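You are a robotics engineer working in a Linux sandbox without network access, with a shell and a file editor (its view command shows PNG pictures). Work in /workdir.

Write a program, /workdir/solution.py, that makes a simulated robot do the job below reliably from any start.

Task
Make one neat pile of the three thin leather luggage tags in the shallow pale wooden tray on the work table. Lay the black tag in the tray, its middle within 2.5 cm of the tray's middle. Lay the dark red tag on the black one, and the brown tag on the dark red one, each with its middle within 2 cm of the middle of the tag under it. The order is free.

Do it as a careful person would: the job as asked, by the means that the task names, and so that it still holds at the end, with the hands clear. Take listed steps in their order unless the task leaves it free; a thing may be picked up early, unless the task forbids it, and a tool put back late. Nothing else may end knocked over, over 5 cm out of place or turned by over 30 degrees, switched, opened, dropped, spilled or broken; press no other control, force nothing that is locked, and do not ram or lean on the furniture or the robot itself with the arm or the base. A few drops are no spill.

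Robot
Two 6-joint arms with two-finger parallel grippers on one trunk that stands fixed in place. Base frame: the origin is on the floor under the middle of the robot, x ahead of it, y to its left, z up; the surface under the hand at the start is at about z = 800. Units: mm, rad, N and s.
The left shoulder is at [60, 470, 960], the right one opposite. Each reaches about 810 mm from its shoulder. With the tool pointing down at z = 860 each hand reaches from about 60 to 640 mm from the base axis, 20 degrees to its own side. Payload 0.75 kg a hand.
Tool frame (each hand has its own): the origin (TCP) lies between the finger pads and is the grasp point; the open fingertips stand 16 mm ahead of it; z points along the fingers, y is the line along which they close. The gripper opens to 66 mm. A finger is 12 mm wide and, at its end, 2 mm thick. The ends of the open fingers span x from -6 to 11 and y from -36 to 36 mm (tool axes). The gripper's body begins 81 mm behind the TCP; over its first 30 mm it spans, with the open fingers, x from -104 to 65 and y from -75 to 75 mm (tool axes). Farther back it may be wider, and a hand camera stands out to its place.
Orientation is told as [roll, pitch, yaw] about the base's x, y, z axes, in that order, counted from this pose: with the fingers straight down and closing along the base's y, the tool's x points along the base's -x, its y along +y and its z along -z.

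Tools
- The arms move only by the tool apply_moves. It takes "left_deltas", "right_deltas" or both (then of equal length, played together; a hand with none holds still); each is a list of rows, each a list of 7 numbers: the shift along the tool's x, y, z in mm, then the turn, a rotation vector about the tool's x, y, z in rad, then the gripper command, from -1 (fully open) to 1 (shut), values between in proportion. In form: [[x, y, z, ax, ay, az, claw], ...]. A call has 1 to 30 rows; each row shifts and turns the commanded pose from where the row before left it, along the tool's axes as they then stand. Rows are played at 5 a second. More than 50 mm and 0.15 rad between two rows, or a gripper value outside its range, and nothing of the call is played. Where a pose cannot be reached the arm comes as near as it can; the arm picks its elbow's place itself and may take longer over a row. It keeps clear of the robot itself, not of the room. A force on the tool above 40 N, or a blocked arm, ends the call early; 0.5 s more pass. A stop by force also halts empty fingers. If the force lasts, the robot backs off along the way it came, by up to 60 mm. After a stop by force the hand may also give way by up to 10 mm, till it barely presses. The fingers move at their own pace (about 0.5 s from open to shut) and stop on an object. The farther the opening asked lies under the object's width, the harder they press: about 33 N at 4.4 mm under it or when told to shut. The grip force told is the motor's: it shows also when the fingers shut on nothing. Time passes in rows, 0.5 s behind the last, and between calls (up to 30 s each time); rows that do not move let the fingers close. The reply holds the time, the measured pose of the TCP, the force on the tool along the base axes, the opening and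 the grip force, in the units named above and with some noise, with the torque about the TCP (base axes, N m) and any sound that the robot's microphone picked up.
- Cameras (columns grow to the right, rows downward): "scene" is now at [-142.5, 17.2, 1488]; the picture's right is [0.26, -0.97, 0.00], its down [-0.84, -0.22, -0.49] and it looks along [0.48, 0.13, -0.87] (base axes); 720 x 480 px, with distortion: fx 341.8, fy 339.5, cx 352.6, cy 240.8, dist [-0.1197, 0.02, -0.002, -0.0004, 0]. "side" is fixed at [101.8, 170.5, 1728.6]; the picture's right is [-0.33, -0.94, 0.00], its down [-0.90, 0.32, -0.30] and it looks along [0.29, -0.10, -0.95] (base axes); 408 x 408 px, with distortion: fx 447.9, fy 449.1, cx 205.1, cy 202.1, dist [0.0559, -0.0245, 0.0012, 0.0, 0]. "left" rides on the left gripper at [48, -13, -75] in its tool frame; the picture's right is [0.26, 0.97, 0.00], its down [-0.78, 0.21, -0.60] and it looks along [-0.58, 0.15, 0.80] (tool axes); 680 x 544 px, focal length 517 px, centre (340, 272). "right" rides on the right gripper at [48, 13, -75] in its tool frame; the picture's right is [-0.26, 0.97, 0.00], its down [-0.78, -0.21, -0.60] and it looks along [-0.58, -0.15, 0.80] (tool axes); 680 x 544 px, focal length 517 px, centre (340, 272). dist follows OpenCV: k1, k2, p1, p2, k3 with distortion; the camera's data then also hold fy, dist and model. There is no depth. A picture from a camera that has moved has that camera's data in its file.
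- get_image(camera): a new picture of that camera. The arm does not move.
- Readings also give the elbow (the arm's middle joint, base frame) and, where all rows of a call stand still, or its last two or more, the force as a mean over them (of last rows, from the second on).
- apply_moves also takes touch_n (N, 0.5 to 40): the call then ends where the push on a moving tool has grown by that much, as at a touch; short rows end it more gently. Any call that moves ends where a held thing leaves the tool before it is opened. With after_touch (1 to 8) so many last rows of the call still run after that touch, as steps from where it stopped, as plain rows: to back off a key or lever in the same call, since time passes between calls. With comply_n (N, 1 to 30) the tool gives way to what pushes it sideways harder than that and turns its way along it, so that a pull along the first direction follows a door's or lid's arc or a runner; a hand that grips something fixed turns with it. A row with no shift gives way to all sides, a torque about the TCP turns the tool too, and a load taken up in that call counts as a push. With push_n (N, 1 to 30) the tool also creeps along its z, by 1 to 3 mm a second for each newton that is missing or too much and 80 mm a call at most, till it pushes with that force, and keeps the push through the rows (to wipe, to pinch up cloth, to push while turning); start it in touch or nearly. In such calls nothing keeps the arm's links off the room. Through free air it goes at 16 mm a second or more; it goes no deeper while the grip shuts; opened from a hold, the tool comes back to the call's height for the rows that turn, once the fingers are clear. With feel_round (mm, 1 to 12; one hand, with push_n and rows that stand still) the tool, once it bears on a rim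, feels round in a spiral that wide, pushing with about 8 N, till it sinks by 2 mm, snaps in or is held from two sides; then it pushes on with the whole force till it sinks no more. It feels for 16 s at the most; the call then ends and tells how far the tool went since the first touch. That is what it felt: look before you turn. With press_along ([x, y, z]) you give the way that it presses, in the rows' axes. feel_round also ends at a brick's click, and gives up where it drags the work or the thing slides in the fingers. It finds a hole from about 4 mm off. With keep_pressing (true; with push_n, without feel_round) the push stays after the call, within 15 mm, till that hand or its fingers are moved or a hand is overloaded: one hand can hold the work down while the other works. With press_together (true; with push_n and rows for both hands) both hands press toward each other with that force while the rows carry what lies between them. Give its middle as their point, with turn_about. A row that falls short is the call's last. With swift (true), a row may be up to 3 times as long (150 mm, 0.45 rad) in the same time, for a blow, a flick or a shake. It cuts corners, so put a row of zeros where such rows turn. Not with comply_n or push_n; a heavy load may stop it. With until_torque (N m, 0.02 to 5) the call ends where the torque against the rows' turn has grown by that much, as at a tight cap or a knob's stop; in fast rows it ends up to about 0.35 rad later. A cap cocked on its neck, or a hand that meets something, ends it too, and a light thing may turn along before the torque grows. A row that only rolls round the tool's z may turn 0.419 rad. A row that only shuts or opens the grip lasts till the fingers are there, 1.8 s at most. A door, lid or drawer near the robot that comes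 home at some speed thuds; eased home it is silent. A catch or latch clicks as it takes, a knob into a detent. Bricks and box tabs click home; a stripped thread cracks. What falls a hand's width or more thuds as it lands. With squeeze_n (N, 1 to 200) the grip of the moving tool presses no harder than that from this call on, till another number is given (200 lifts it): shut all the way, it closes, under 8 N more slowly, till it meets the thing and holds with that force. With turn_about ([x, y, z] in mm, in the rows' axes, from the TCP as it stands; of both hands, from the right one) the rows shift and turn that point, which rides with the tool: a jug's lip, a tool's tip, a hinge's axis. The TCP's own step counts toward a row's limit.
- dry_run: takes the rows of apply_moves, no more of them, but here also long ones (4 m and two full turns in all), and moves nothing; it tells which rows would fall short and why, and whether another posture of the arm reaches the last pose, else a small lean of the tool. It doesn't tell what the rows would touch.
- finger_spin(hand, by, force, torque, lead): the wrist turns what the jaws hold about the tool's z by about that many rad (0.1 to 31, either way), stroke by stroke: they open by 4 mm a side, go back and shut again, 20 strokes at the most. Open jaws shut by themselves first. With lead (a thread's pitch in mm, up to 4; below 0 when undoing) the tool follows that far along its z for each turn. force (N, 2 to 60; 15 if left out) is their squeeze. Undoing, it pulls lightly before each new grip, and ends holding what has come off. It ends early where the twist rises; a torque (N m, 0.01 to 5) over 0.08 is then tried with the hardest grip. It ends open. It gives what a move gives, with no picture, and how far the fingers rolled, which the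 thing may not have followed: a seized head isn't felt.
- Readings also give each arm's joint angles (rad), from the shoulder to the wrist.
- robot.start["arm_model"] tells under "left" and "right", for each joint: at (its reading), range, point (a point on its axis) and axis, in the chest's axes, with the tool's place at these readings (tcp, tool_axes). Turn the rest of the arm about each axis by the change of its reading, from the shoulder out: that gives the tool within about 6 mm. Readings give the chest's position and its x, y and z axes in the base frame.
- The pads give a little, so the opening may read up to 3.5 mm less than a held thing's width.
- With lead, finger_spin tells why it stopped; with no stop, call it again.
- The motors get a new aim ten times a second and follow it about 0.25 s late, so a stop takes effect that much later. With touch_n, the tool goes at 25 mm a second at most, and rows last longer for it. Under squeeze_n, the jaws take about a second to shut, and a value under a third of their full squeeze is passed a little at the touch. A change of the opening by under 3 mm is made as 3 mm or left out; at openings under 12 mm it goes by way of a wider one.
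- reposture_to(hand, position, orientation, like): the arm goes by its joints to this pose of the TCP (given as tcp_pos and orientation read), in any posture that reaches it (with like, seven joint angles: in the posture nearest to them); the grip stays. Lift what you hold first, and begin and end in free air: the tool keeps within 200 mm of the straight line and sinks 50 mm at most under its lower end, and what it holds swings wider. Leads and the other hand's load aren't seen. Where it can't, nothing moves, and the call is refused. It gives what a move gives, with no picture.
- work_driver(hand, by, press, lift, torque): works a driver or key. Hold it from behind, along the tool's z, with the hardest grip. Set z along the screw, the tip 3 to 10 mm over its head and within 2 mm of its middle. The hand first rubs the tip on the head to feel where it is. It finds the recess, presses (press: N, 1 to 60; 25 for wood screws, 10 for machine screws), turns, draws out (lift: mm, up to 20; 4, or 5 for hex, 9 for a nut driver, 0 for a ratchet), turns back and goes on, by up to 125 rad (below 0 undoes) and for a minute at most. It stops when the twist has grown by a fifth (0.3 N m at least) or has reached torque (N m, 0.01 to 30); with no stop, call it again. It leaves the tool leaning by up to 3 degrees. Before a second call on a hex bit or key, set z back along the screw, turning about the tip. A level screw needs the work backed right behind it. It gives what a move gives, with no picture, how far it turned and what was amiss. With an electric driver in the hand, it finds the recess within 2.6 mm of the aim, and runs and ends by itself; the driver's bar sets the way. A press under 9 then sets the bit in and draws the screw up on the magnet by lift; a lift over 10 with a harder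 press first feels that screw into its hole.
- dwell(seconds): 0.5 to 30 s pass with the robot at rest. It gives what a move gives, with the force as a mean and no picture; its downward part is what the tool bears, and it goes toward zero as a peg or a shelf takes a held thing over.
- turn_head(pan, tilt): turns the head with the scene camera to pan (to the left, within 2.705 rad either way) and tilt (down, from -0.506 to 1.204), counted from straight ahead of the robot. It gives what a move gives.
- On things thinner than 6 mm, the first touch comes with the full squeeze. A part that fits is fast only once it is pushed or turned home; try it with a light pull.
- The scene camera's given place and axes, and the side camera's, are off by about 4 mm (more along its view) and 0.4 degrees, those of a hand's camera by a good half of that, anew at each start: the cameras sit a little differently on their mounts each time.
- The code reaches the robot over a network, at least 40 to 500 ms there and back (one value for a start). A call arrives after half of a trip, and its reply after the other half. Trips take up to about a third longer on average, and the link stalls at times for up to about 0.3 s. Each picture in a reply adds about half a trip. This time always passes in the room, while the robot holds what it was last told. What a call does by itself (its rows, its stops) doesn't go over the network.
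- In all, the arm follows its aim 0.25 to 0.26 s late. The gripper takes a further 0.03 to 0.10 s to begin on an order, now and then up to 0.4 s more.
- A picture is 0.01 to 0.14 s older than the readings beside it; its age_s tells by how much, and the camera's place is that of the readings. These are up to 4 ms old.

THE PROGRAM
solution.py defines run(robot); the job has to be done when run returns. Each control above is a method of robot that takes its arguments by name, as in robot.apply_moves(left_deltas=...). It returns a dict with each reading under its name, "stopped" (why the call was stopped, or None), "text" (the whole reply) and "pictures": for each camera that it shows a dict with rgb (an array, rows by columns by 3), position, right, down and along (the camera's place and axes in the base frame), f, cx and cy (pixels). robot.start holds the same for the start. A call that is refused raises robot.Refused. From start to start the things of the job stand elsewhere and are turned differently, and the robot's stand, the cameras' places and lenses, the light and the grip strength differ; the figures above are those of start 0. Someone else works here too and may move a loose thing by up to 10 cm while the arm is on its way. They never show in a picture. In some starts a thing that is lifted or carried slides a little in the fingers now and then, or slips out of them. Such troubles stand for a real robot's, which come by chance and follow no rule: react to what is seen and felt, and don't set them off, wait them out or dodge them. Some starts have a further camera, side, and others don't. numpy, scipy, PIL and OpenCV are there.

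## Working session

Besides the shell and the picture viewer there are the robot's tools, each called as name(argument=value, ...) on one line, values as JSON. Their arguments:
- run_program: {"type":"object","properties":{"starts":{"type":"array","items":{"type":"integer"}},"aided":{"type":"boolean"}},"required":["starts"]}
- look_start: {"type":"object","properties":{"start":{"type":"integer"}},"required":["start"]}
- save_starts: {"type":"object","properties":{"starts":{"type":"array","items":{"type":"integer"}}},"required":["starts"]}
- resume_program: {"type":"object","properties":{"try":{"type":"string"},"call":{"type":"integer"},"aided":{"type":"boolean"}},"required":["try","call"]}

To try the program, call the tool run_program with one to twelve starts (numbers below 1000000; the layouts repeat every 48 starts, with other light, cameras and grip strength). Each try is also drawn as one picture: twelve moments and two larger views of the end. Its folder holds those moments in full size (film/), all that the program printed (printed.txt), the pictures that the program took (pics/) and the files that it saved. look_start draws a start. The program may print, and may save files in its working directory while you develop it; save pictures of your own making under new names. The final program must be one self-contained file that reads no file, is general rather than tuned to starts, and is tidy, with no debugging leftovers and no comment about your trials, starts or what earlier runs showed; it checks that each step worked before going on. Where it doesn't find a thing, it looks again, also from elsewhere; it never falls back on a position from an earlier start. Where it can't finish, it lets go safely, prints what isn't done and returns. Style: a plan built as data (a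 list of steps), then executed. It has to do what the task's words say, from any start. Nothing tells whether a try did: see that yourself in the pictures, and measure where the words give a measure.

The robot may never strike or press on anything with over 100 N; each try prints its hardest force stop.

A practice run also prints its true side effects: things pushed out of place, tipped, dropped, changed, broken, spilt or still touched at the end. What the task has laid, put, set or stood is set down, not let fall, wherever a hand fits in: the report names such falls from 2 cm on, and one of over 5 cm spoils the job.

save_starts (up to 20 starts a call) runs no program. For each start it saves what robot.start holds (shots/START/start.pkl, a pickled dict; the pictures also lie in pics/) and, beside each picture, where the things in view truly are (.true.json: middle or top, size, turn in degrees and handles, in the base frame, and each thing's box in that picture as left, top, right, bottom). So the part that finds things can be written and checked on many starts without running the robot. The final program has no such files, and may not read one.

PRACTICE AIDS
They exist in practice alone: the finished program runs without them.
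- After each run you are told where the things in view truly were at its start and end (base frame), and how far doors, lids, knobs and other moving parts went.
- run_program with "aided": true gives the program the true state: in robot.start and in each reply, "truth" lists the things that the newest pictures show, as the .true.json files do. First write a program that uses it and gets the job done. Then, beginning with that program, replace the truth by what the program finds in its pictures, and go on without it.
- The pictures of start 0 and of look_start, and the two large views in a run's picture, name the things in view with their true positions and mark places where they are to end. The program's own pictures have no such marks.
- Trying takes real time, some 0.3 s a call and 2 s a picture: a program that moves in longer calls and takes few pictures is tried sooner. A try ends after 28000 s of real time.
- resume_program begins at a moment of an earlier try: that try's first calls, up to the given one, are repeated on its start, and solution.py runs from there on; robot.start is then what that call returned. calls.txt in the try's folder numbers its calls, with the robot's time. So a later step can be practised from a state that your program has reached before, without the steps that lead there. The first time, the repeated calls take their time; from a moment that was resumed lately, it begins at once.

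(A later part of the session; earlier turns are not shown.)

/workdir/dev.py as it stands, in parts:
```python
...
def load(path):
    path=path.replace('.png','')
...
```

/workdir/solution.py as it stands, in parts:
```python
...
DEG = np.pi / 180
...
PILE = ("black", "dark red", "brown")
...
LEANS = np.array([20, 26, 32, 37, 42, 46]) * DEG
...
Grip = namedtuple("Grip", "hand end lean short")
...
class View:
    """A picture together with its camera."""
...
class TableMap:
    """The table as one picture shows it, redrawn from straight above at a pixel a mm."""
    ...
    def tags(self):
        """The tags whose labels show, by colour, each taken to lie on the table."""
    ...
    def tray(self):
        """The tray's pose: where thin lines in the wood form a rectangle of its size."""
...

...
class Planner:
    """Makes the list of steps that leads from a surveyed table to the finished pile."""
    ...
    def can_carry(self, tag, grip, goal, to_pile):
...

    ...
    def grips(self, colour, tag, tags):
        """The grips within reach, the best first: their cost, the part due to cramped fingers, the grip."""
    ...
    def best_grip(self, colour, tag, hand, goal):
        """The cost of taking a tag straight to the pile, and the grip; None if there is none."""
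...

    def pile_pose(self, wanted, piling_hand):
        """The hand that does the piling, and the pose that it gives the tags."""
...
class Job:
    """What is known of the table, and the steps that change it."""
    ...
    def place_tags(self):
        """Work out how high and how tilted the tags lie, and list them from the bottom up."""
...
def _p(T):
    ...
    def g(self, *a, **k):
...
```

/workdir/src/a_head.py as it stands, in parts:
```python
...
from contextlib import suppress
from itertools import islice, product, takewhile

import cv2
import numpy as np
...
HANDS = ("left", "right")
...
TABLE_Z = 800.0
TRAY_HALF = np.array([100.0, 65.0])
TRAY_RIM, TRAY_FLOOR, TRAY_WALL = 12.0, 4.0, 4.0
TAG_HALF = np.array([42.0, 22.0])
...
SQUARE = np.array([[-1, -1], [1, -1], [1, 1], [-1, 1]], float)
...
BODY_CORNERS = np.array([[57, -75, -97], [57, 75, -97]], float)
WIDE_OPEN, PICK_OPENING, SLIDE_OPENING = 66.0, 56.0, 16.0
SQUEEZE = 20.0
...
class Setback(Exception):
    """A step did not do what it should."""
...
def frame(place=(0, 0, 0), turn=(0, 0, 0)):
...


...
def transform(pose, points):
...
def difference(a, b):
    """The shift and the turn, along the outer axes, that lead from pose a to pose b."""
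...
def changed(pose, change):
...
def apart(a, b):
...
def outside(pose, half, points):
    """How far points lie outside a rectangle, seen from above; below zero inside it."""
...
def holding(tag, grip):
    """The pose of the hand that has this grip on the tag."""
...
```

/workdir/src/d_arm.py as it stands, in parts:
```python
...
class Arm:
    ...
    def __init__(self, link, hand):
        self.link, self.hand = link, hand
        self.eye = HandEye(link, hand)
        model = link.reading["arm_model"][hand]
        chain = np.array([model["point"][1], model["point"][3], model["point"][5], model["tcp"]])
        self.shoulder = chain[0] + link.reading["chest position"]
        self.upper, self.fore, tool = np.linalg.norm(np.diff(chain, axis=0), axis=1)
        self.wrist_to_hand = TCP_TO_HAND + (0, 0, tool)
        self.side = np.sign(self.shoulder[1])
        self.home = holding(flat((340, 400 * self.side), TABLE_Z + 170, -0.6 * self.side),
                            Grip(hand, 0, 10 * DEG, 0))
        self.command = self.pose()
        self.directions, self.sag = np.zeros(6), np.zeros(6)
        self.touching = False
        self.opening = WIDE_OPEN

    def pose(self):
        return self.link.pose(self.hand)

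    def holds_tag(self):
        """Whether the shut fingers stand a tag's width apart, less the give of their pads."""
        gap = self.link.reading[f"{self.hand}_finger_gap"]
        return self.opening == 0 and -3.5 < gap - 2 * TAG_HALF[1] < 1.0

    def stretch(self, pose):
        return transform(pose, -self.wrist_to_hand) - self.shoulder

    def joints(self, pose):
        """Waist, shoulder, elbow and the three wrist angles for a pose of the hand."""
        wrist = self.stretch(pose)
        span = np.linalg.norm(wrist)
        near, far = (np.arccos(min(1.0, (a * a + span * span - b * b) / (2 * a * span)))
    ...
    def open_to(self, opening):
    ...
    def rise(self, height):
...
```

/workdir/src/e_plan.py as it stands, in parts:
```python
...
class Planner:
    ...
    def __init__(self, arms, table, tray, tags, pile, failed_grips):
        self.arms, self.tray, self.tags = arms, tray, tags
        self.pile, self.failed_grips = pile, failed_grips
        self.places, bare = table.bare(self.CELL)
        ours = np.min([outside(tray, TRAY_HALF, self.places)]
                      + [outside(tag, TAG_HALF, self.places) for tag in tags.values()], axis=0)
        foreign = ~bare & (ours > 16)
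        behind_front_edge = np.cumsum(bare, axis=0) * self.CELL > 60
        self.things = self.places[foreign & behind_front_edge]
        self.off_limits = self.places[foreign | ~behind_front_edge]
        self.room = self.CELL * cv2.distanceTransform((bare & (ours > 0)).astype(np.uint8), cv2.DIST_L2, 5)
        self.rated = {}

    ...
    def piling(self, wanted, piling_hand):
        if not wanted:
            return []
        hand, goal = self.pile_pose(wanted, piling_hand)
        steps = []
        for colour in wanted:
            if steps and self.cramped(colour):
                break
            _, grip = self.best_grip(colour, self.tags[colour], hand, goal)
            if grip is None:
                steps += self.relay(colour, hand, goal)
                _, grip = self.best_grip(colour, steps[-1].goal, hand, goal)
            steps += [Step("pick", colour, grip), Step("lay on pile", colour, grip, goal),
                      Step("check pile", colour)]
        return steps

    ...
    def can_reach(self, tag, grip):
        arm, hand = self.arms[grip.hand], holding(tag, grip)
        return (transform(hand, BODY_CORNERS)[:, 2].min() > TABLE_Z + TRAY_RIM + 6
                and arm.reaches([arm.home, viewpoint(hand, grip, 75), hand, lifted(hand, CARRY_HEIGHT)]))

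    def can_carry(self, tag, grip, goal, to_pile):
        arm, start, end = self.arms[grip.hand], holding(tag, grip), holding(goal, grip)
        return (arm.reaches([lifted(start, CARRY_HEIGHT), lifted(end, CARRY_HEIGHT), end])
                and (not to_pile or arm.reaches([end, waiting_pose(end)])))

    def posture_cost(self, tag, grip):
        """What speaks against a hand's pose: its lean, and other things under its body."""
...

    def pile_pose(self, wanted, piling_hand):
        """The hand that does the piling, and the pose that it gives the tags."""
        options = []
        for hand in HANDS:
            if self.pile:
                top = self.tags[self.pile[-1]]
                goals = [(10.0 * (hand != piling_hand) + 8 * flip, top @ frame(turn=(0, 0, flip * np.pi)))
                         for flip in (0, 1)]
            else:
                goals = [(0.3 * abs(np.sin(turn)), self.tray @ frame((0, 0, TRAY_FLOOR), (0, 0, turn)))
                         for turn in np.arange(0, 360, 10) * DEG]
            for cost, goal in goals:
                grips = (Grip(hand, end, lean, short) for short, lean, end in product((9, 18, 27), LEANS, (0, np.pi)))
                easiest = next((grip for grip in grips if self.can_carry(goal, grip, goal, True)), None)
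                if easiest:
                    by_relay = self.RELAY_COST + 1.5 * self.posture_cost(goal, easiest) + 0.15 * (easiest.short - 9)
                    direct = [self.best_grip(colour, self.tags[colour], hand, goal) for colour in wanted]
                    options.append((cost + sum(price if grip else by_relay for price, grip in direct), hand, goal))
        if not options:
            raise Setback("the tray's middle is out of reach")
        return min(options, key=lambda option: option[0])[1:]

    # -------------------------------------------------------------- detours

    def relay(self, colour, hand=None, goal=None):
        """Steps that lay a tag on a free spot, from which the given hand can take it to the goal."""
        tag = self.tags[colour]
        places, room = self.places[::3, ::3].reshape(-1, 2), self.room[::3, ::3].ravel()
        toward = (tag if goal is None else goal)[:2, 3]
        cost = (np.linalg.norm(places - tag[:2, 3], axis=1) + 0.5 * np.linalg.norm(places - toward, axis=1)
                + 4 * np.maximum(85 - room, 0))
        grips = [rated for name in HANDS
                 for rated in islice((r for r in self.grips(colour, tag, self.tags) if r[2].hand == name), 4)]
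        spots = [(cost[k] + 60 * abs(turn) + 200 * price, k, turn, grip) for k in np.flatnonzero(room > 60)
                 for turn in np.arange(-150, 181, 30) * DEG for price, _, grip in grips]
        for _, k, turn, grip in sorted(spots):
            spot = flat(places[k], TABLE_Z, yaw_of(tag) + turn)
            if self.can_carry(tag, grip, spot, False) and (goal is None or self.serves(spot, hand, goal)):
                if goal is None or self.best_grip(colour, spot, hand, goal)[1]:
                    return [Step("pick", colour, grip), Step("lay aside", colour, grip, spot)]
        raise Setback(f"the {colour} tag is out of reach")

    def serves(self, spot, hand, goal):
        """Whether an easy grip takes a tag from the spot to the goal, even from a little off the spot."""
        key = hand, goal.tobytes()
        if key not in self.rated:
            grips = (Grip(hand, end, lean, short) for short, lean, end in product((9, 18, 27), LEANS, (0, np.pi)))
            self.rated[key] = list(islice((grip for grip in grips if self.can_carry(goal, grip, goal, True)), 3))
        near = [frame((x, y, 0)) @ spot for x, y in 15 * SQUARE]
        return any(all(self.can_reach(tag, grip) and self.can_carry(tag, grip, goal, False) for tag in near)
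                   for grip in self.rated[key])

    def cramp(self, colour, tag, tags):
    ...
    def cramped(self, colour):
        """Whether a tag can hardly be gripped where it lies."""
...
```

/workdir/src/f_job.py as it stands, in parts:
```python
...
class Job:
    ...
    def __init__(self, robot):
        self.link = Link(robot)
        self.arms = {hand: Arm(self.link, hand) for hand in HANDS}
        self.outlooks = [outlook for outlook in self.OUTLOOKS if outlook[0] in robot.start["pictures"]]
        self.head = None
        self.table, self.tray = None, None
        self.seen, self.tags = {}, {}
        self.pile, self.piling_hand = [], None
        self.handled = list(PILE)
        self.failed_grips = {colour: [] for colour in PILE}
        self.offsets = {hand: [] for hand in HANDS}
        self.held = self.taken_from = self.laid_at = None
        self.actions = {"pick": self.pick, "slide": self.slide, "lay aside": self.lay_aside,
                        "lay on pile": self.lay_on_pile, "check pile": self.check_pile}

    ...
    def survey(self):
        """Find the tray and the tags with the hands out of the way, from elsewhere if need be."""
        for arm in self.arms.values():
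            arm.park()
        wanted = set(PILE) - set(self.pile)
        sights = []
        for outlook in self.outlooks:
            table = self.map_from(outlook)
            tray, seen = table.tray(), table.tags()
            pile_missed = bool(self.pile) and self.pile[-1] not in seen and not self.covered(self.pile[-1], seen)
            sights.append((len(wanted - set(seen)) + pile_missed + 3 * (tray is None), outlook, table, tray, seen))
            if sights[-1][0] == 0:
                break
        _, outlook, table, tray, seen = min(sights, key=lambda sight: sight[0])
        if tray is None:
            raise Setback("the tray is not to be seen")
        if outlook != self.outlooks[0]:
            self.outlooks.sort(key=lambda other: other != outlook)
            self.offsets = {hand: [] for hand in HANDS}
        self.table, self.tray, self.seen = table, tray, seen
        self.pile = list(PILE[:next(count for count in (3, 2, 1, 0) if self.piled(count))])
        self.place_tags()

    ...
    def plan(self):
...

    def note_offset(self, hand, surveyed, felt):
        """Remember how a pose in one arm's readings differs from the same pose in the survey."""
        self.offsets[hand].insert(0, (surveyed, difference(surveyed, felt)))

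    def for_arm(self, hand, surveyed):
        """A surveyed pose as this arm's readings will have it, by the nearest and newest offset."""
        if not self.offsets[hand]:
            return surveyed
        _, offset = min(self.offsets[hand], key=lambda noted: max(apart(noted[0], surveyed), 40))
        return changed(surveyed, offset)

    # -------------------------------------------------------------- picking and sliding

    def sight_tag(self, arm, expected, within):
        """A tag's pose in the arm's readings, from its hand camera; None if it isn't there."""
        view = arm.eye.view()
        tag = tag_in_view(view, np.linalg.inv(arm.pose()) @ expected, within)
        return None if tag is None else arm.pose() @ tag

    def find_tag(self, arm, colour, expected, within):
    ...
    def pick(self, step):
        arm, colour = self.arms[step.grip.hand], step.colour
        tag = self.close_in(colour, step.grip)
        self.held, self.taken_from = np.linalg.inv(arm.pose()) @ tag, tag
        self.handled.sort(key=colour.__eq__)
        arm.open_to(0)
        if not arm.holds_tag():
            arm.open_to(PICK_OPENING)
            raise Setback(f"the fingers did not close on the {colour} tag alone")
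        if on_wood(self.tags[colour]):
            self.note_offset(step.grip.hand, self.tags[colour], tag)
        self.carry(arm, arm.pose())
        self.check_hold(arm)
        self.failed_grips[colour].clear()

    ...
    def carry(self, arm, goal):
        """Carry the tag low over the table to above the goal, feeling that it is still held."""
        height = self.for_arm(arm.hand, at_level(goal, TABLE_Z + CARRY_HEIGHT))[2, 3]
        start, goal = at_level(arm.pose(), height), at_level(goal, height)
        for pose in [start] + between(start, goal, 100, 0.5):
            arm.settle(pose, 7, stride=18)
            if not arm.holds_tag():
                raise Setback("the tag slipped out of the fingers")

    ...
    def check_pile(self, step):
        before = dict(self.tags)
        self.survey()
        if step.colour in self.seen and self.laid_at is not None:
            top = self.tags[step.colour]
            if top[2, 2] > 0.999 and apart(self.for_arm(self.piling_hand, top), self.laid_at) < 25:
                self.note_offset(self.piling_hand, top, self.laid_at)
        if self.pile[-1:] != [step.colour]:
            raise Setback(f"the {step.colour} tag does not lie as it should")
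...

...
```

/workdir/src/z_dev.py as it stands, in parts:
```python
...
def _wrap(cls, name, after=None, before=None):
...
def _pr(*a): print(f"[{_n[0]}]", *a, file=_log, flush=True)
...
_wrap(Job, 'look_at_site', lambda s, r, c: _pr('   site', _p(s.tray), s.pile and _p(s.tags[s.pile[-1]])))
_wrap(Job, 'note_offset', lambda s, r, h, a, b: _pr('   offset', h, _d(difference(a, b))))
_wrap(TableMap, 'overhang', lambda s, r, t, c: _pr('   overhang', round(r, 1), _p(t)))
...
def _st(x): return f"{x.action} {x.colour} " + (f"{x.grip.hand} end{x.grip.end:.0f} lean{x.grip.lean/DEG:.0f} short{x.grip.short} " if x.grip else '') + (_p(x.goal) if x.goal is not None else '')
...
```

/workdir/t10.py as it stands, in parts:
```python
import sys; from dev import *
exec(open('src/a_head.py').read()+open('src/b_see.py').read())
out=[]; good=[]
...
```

View /workdir/runs/008_start11/film.png

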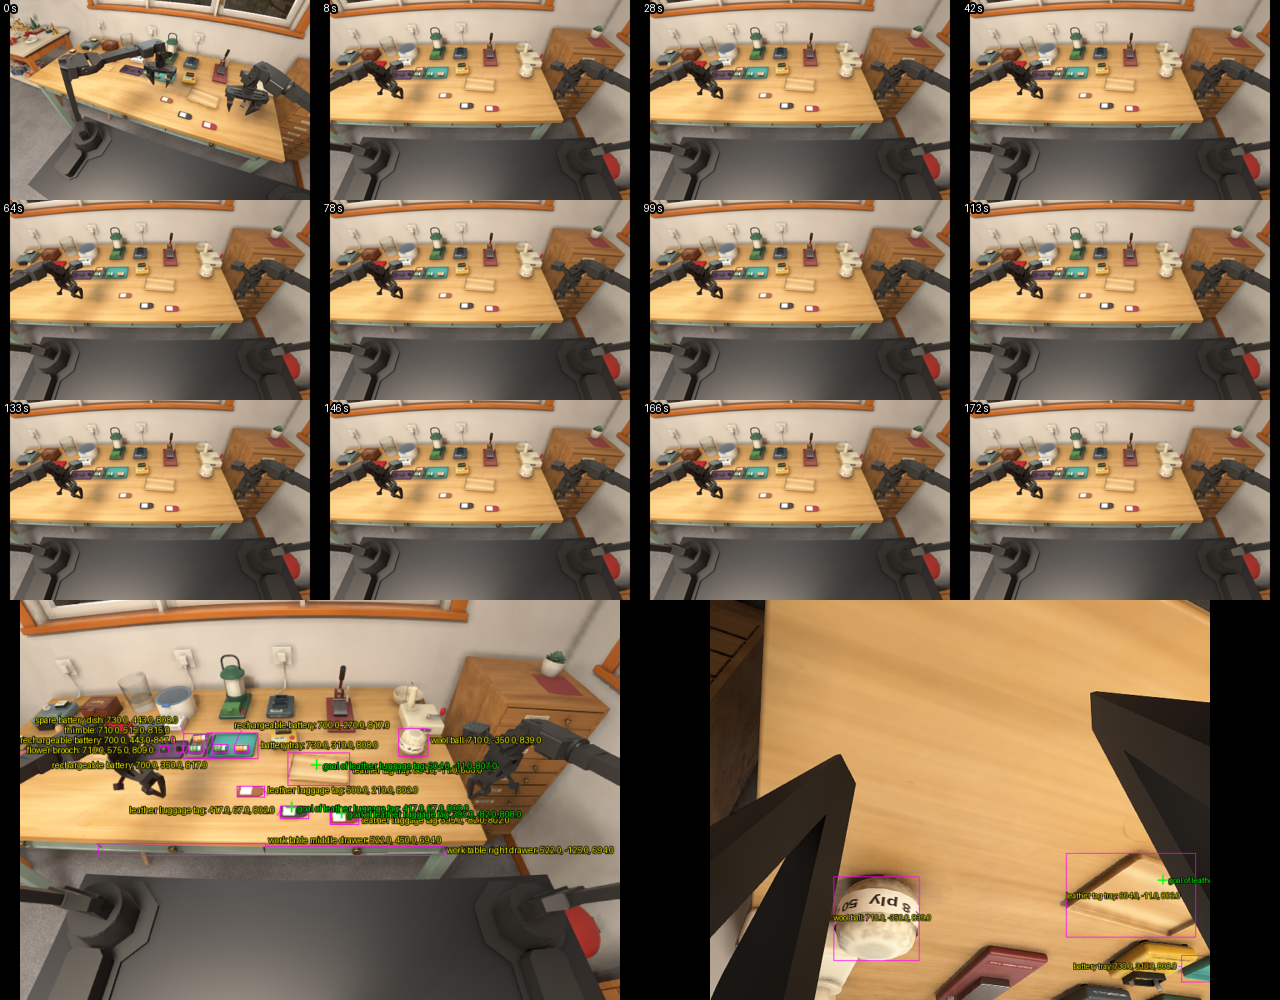

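```bash
cd /workdir && ./lg 008_start3 full | sed -n '/^\[109\]/,/^\[123\]/p;/^\[147\]/,/^\[161\]/p'; ls runs/008_start11/pics | head -5; cat dev.py | head -40
```

```text
[109] hold [-8.2 -0.3 1.2] ypr[ 0.3 -25.8 -0.1]
[109] hand_for [440.7 66.6 809. ] ypr[-90. 0. 0.] -> [440.2 76.6 809.9]
[110] truth tag[440, 67, 832] -180 t1
[110] go l [442. 75.7 830.9] err [ 1.7 -0.9 5.9] [-0.7 -0.4 0.1] F [-10.9, 8.2, 3.7] gap 43.0 t 158.2
[111] truth tag[438, 67, 817] 180 t0
[111] go l [440. 75.2 816.3] err [-0.2 -1.4 0.4] [ 0. 0. -0.3] F [0.3, 1.2, 4.0] gap 43.0 t 160.1
[112] truth tag[439, 67, 815] 180 t0
[112] sink [440.2 75.1 814.4] F [4.1, -1.5, 4.8] tq 2.3
[113] truth tag[439, 67, 814] -180 t0
[113] sink [440.3 75.3 812.9] F [4.6, -1.9, 5.1] tq 2.5
[114] truth tag[439, 67, 812] 180 t0
[114] sink [440.3 75.4 810.9] F [4.3, -2.3, 5.3] tq 2.6
[115] truth tag[439, 67, 812] -180 t0
[115] sink [440.4 75.1 810.7] F [2.7, -0.5, 6.8] tq 3.3
[116] truth tag[441, 66, 806] -180 t0 tag[439, 66, 811] -180 t0
[116] sink [440.4 74.8 810.5] F [0.4, 1.6, 7.4] tq 3.6
[117] sink [440.9 74.3 810.6] F [-2.0, 3.6, 9.2] tq 4.5
[118] truth tag[441, 65, 806] -180 t0
[118] sink [440.9 74.1 810.6] F [-3.4, 2.6, 4.7] tq 2.3
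[118] touched True [440.9 74.1 810.6] lowest 789.9
[119] truth tag[441, 66, 806] -180 t0
[119] open_to 56.0 gap 56.1 0.1 [438.3 75.6 808.3]
[120] truth tag[440, 66, 806] -180 t0
[120] go l [435.9 76.7 815.8] err [-2.4 1.2 -7.5] [ 0.5 0.7 -0.3] F [-0.5, 0.1, -8.3] gap 56.1 t 171.0
[121] go l [437.6 75.2 822.2] err [-0.7 -0.3 -1.1] [ 0.3 0.3 -0.4] F [-0.9, 0.3, -8.9] gap 56.1 t 172.4
[122] go l [442.1 104.2 841.2] err [ 3.6 -1.3 3.3] [-0.5 -0.4 0.6] F [15.4, -12.0, -3.2] gap 56.1 t 174.1
[123] sight [441.6 64.3 809.7] ypr[-86.7 -1. -1.8] hand in tag [-39.3 1.8 32.3] ypr[ 0.5 -26.4 0.7]
[147] hold [-8. -0.3 1.2] ypr[ 0.1 -20.1 -0.1]
[147] hand_for [438.7 66.1 814. ] ypr[-91.5 0. 0. ] -> [440. 74.9 815.8]
[148] truth tag[440, 65, 829] -179 t1
[148] go l [440.4 72.8 828.1] err [ 0.4 -2.1 1.9] [-0.5 0. 0.4] F [-9.3, 7.8, 2.4] gap 43.0 t 212.4
[149] truth tag[440, 67, 823] 180 t0
[149] go l [440.9 75.4 821.4] err [ 0.9 0.4 -0.4] [ 0.3 -0.2 -0.4] F [0.1, -0.5, 4.0] gap 43.0 t 214.0
[150] truth tag[439, 68, 821] 180 t0
[150] sink [440.3 75.7 819.6] F [3.4, -2.8, 5.6] tq 2.8
[151] truth tag[440, 67, 820] 180 t0
[151] sink [441.1 75.3 819. ] F [3.8, -2.4, 6.2] tq 3.1
[152] truth tag[440, 68, 818] 180 t0
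[152] sink [440.8 75.5 816.1] F [3.3, -2.3, 5.6] tq 2.8
[153] truth tag[440, 67, 817] 180 t0
[153] sink [440.9 76. 815.2] F [3.7, -2.6, 5.5] tq 2.8
[154] truth tag[440, 65, 806] -179 t0 tag[439, 65, 811] -180 t0 tag[440, 67, 816] 180 t0
[154] sink [440.9 75.6 815. ] F [1.7, 0.4, 6.5] tq 3.3
[155] sink [441.2 74.9 815. ] F [0.3, -0.1, 9.0] tq 4.5
[156] sink [441.2 74.8 815. ] F [-2.7, 1.6, 3.1] tq 1.6
[156] touched True [441.2 74.8 815. ] lowest 795.8
[157] truth tag[438, 66, 806] -180 t0 tag[431, 66, 813] -180 t4 tag[434, 68, 818] -180 t4
[157] open_to 56.0 gap 56.1 0.1 [439.9 75.8 814.5]
[158] truth tag[437, 67, 806] -180 t0 tag[430, 67, 811] 180 t0 tag[433, 69, 816] 180 t0
[158] go l [437.7 77.9 821.9] err [-2.2 2.1 -7.6] [ 0.7 0.5 -0.2] F [0.3, 0.0, -8.0] gap 56.1 t 224.8
[159] go l [438.8 75.3 829.5] err [-1.1 -0.5 0. ] [ 0. 0.5 -0. ] F [3.4, -2.6, -7.8] gap 56.1 t 226.4
[160] go l [441.4 98.4 845.5] err [2.7 0. 1.7] [-0.1 -0.3 0.2] F [16.8, -14.8, -3.3] gap 56.1 t 228.2
[161] sight [434.8 67. 813.6] ypr[-87. -1. -1.5] hand in tag [-30.5 7.4 32.7] ypr[ 0.6 -20.2 -0.1]
000_left.json
000_left.png
000_right.json
000_right.png
000_scene.json
import json,numpy as np,cv2
from PIL import Image
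from scipy.spatial.transform import Rotation as Rot
from scipy.ndimage import map_coordinates
np.set_printoptions(suppress=True,precision=2,linewidth=200)
def load(path):
    path=path.replace('.png','')
    d=json.load(open(path+'.json'))
    d={k:(np.array(v,float) if isinstance(v,list) else v) for k,v in d.items()}
    d['rgb']=np.array(Image.open(path+'.png').convert('RGB'))
    return d
```

```bash
cd /workdir && ls runs/008_start11/pics | sed -n 5,12p; cat > t14.py <<'E'
import pickle,time,sys
from dev import load
from solution import *
from solution import _st,_p
class R: pass
r=R(); r.start=pickle.load(open('shots/11/start.pkl','rb'))
j=Job(r); j.table=TableMap(View(load(sys.argv[1])))
j.tray=j.table.tray(); j.seen=j.table.tags(); j.place_tags()
p=Planner(j.arms,j.table,j.tray,j.tags,[],j.failed_grips)
hand,goal=p.pile_pose(PILE,None); print(hand,_p(goal))
for c in PILE: print(c,p.best_grip(c,j.tags[c],hand,goal))
print([(g.end,round(g.lean/DEG),g.short) for g in (Grip(hand, end, lean, short) for short, lean, end in product((9, 18, 27), LEANS, (0, np.pi))) if p.can_carry(goal,g,goal,True)])
print([(round(c,2),g.hand,g.end,round(g.lean/DEG),g.short) for c,_,g in p.grips('brown',j.tags['brown'],j.tags)][:10])
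print((p.room>60).sum(), p.places[p.room>60].min(0), p.places[p.room>60].max(0))
cv2.imwrite('pics/v.png',np.vstack([cv2.resize(np.dstack([(p.room>60)*255,np.minimum(p.room*3,255),np.minimum(p.room*3,255)]).astype(np.uint8),(560,340),interpolation=0),cv2.resize(j.table.rgb[...,::-1],(560,340))])[::-1,::-1])
E
python t14.py $(ls runs/008_start11/pics/*scene.png | sed -n 2p)
```

```text
000_scene.json
000_scene.png
000_side.json
000_side.png
005_scene.json
005_scene.png
006_scene.json
006_scene.png
right [587.4 -22.1 804. ] ypr[-125.5    0.     0. ]
black (np.float64(1.5846198177304585), Grip(hand='right', end=3.141592653589793, lean=np.float64(0.6457718232379019), short=9))
dark red (np.float64(1.5846198177304585), Grip(hand='right', end=3.141592653589793, lean=np.float64(0.6457718232379019), short=9))
brown (inf, None)
[(3.141592653589793, 37, 9), (3.141592653589793, 42, 9), (3.141592653589793, 37, 18), (3.141592653589793, 42, 18), (3.141592653589793, 32, 27), (3.141592653589793, 37, 27), (3.141592653589793, 42, 27)]
[(np.float64(0.0), 'left', 0, 20, 9), (np.float64(0.13), 'left', 0, 26, 9), (np.float64(0.53), 'left', 0, 32, 9), (np.float64(1.05), 'left', 0, 20, 2), (np.float64(1.06), 'left', 0, 37, 9), (np.float64(1.18), 'left', 0, 26, 2), (np.float64(1.35), 'left', 0, 20, 18), (np.float64(1.48), 'left', 0, 26, 18), (np.float64(1.58), 'left', 0, 32, 2), (np.float64(1.77), 'left', 0, 42, 9)]
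2993 [ 338. -560.] [802. 552.]
```

View /workdir/pics/v.png

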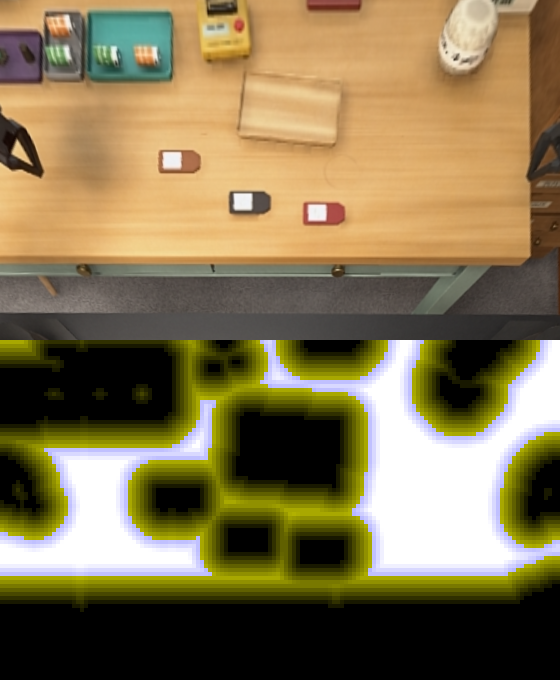

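```bash
cd /workdir && python - <<'E'
import re
def sub(f,a,b,n=1):
    s=open(f).read(); assert s.count(a)>=1,(f,a); 
    if n==1: assert s.count(a)==1,(f,a,s.count(a))
    open(f,'w').write(s.replace(a,b))
f='src/e_plan.py'
sub(f,'''        foreign = ~bare & (ours > 16)
        behind_front_edge = np.cumsum(bare, axis=0) * self.CELL > 60
        self.things = self.places[foreign & behind_front_edge]
        self.off_limits = self.places[foreign | ~behind_front_edge]
        self.room = self.CELL * cv2.distanceTransform((bare & (ours > 0)).astype(np.uint8), cv2.DIST_L2, 5)
''','''        foreign = ~bare & (ours > 16)
        behind_front_edge = np.cumsum(bare, axis=0) * self.CELL
        self.things = self.places[foreign & (behind_front_edge > 60)]
        self.off_limits = self.places[foreign | (behind_front_edge <= 60)]
        self.table_top = ~foreign & (behind_front_edge > self.CELL) & (outside(tray, TRAY_HALF, self.places) > 0)
''')
sub(f,'''        if not wanted:
            return []
        hand, goal = self.pile_pose(wanted, piling_hand)
        steps = []
        for colour in wanted:
            if steps and self.cramped(colour):
                break
            _, grip = self.best_grip(colour, self.tags[colour], hand, goal)
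            if grip is None:
                steps += self.relay(colour, hand, goal)
''','''        """The steps that pile as many of the wanted tags as can be planned for now."""
        for count in range(len(wanted), 0, -1):
            for hand, goal in self.pile_poses(wanted[:count], piling_hand):
                with suppress(Setback):
                    return self.piling_by(hand, wanted[:count], goal)
        if wanted:
            raise Setback(f"no hand can bring the {wanted[0]} tag to the tray's middle")
        return []

    def piling_by(self, hand, wanted, goal):
        steps = []
        for count, colour in enumerate(wanted):
            if steps and self.cramped(colour):
                break
            _, grip = self.best_grip(colour, self.tags[colour], hand, goal)
            if grip is None:
                steps += self.relay(colour, hand, goal, gone=wanted[:count + 1])
''')
sub(f,'''    def pile_pose(self, wanted, piling_hand):
        """The hand that does the piling, and the pose that it gives the tags."""
        options = []
        for hand in HANDS:
''','''    def pile_poses(self, wanted, piling_hand):
        """The hands that can do the piling, the better first, each with the pose it gives the tags."""
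        options = {hand: [] for hand in HANDS}
        for hand in HANDS:
''')
sub(f,'''                grips = (Grip(hand, end, lean, short) for short, lean, end in product((9, 18, 27), LEANS, (0, np.pi)))
                easiest = next((grip for grip in grips if self.can_carry(goal, grip, goal, True)), None)
                if easiest:
                    by_relay = self.RELAY_COST + 1.5 * self.posture_cost(goal, easiest) + 0.15 * (easiest.short - 9)
                    direct = [self.best_grip(colour, self.tags[colour], hand, goal) for colour in wanted]
                    options.append((cost + sum(price if grip else by_relay for price, grip in direct), hand, goal))
        if not options:
            raise Setback("the tray's middle is out of reach")
        return min(options, key=lambda option: option[0])[1:]
''','''                for easiest in self.laying_grips(hand, goal)[:1]:
                    by_relay = self.RELAY_COST + 1.5 * self.posture_cost(goal, easiest) + 0.15 * (easiest.short - 9)
                    direct = [self.best_grip(colour, self.tags[colour], hand, goal) for colour in wanted]
                    cost += sum(price if grip else by_relay for price, grip in direct)
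                    options[hand].append((cost, hand, goal))
        best = [min(found, key=itemgetter(0)) for found in options.values() if found]
        return [option[1:] for option in sorted(best, key=itemgetter(0))]

    def laying_grips(self, hand, goal):
        """The few easiest grips with which a hand can lay a tag on the pile."""
        key = hand, goal.tobytes()
        if key not in self.rated:
            grips = (Grip(hand, end, lean, short) for short, lean, end in product((9, 18, 27), LEANS, (0, np.pi)))
            self.rated[key] = list(islice((grip for grip in grips if self.can_carry(goal, grip, goal, True)), 3))
        return self.rated[key]
''')
sub(f,'''    def relay(self, colour, hand=None, goal=None):
        """Steps that lay a tag on a free spot, from which the given hand can take it to the goal."""
        tag = self.tags[colour]
        places, room = self.places[::3, ::3].reshape(-1, 2), self.room[::3, ::3].ravel()
''','''    def relay(self, colour, hand=None, goal=None, gone=()):
        """Steps that lay a tag on a free spot, from which the given hand can take it to the goal."""
        tag, free = self.tags[colour], self.table_top.copy()
        for name in set(self.tags) - set(gone):
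            free &= outside(self.tags[name], TAG_HALF, self.places) > 4
        room = self.CELL * cv2.distanceTransform(free.astype(np.uint8), cv2.DIST_L2, 5)
        places, room = self.places[::3, ::3].reshape(-1, 2), room[::3, ::3].ravel()
''')
sub(f,'''        key = hand, goal.tobytes()
        if key not in self.rated:
            grips = (Grip(hand, end, lean, short) for short, lean, end in product((9, 18, 27), LEANS, (0, np.pi)))
            self.rated[key] = list(islice((grip for grip in grips if self.can_carry(goal, grip, goal, True)), 3))
        near = [frame((x, y, 0)) @ spot for x, y in 15 * SQUARE]
        return any(all(self.can_reach(tag, grip) and self.can_carry(tag, grip, goal, False) for tag in near)
                   for grip in self.rated[key])
''','''        near = [frame((x, y, 0)) @ spot for x, y in 15 * SQUARE]
        return any(all(self.can_reach(tag, grip) and self.can_carry(tag, grip, goal, False) for tag in near)
                   for grip in self.laying_grips(hand, goal))
''')
sub(f,'''        arm, hand = self.arms[grip.hand], holding(tag, grip)
        return (transform(hand, BODY_CORNERS)[:, 2].min() > TABLE_Z + TRAY_RIM + 6
''','''        arm = self.arms[grip.hand]
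        hand = holding(arm.as_read(tag), grip)
        return (transform(holding(tag, grip), BODY_CORNERS)[:, 2].min() > TABLE_Z + TRAY_RIM + 6
''')
sub(f,'''        arm, start, end = self.arms[grip.hand], holding(tag, grip), holding(goal, grip)
''','''        arm = self.arms[grip.hand]
        start, end = holding(arm.as_read(tag), grip), holding(arm.as_read(goal), grip)
''')
sub('src/a_head.py','from itertools import islice, product, takewhile\n','from itertools import islice, product, takewhile\nfrom operator import itemgetter\n')
sub('src/a_head.py','WIDE_OPEN, PICK_OPENING, SLIDE_OPENING = 66.0, 56.0, 16.0','WIDE_OPEN, PICK_OPENING, RELEASE_OPENING, SLIDE_OPENING = 66.0, 56.0, 50.0, 16.0')
f='src/f_job.py'
s=open(f).read()
a=s.index('    def note_offset'); b=s.index('    # -------------------------------------------------------------- picking')
s=s[:a]+s[b:]
s=s.replace('''        self.offsets = {hand: [] for hand in HANDS}
        self.held''','''        self.held''').replace('''            self.offsets = {hand: [] for hand in HANDS}
''','''            for arm in self.arms.values():
                arm.offsets.clear()
''')
s=s.replace('self.note_offset(step.grip.hand, self.tags[colour], tag)','arm.note_offset(self.tags[colour], tag)').replace('self.for_arm(arm.hand, ','arm.as_read(')
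s=s.replace('''            top = self.tags[step.colour]
            if top[2, 2] > 0.999 and apart(self.for_arm(self.piling_hand, top), self.laid_at) < 25:
                self.note_offset(self.piling_hand, top, self.laid_at)''','''            arm, top = self.arms[self.piling_hand], self.tags[step.colour]
            if top[2, 2] > 0.999 and apart(arm.as_read(top), self.laid_at) < 25:
                arm.note_offset(top, self.laid_at)''')
s=s.replace('''        arm.open_to(PICK_OPENING)
        arm.rise(15)
''','''        arm.open_to(RELEASE_OPENING)
        arm.rise(15)
        arm.opening = PICK_OPENING
''')
open(f,'w').write(s)
f='src/d_arm.py'
sub(f,'''        self.opening = WIDE_OPEN

    def pose(self):
        return self.link.pose(self.hand)
''','''        self.opening = WIDE_OPEN
        self.offsets = []

    def pose(self):
        return self.link.pose(self.hand)

    def note_offset(self, surveyed, read):
        """Remember how a pose in this arm's readings differs from the same pose in the survey."""
        self.offsets.insert(0, (surveyed, difference(surveyed, read)))

    def as_read(self, surveyed):
        """A surveyed pose as this arm's readings will have it, by the nearest and newest offset."""
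        if not self.offsets:
            return surveyed
        _, offset = min(self.offsets, key=lambda noted: max(apart(noted[0], surveyed), 40))
        return changed(surveyed, offset)
''')
sub('src/z_dev.py',"_wrap(Job, 'note_offset', lambda s, r, h, a, b: _pr('   offset', h,","_wrap(Arm, 'note_offset', lambda s, r, a, b: _pr('   offset', s.hand,")
E
grep -n "for_arm\|offsets" src/*.py; ./mk.sh; cat > t14.py <<'E'
import pickle,time,sys
from dev import load
from solution import *
from solution import _st,_p
class R: pass
r=R(); r.start=pickle.load(open('shots/11/start.pkl','rb'))
j=Job(r); j.table=TableMap(View(load(sys.argv[1])))
j.tray=j.table.tray(); j.seen=j.table.tags(); j.place_tags()
t=time.time()
for x in j.plan(): print(_st(x))
print(time.time()-t)
E
python t14.py runs/008_start11/pics/005_scene.png; python t7.py | cut -c1-300 | awk '{print $1,$NF}' | tr '\n' ' '
```

```text
src/c_eye.py:6:    offsets = np.arange(-reach, reach + 0.1, 0.5)
src/c_eye.py:7:    probes = points[:, None] + offsets[:, None] * normal
src/c_eye.py:11:    points += (slope @ (offsets[1:] - 0.25) / slope.sum(axis=1))[:, None] * normal
src/d_arm.py:44:        self.offsets = []
src/d_arm.py:51:        self.offsets.insert(0, (surveyed, difference(surveyed, read)))
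src/d_arm.py:55:        if not self.offsets:
src/d_arm.py:57:        _, offset = min(self.offsets, key=lambda noted: max(apart(noted[0], surveyed), 40))
src/f_job.py:50:                arm.offsets.clear()
pick black right end3 lean37 short9 
lay on pile black right end3 lean37 short9 [587.4 -22.1 804. ] ypr[-125.5    0.     0. ]
check pile black 
pick dark red right end3 lean37 short9 
lay on pile dark red right end3 lean37 short9 [587.4 -22.1 804. ] ypr[-125.5    0.     0. ]
check pile dark red 
pick brown left end0 lean20 short9 
lay aside brown left end0 lean20 short9 [442.  64. 800.] ypr[-90.   0.   0.]
pick brown right end3 lean37 short9 
lay on pile brown right end3 lean37 short9 [587.4 -22.1 804. ] ypr[-125.5    0.     0. ]
check pile brown 
0.6537976264953613
0 0.5 1 0.8 2 0.4 3 0.7 4 0.5 5 0.6 6 0.5 7 0.6 8 0.5 9 0.4 10 0.5 11 0.3 12 0.7 13 0.4 14 0.4 15 0.5 16 0.8 17 0.7 18 0.4 19 0.6 
```

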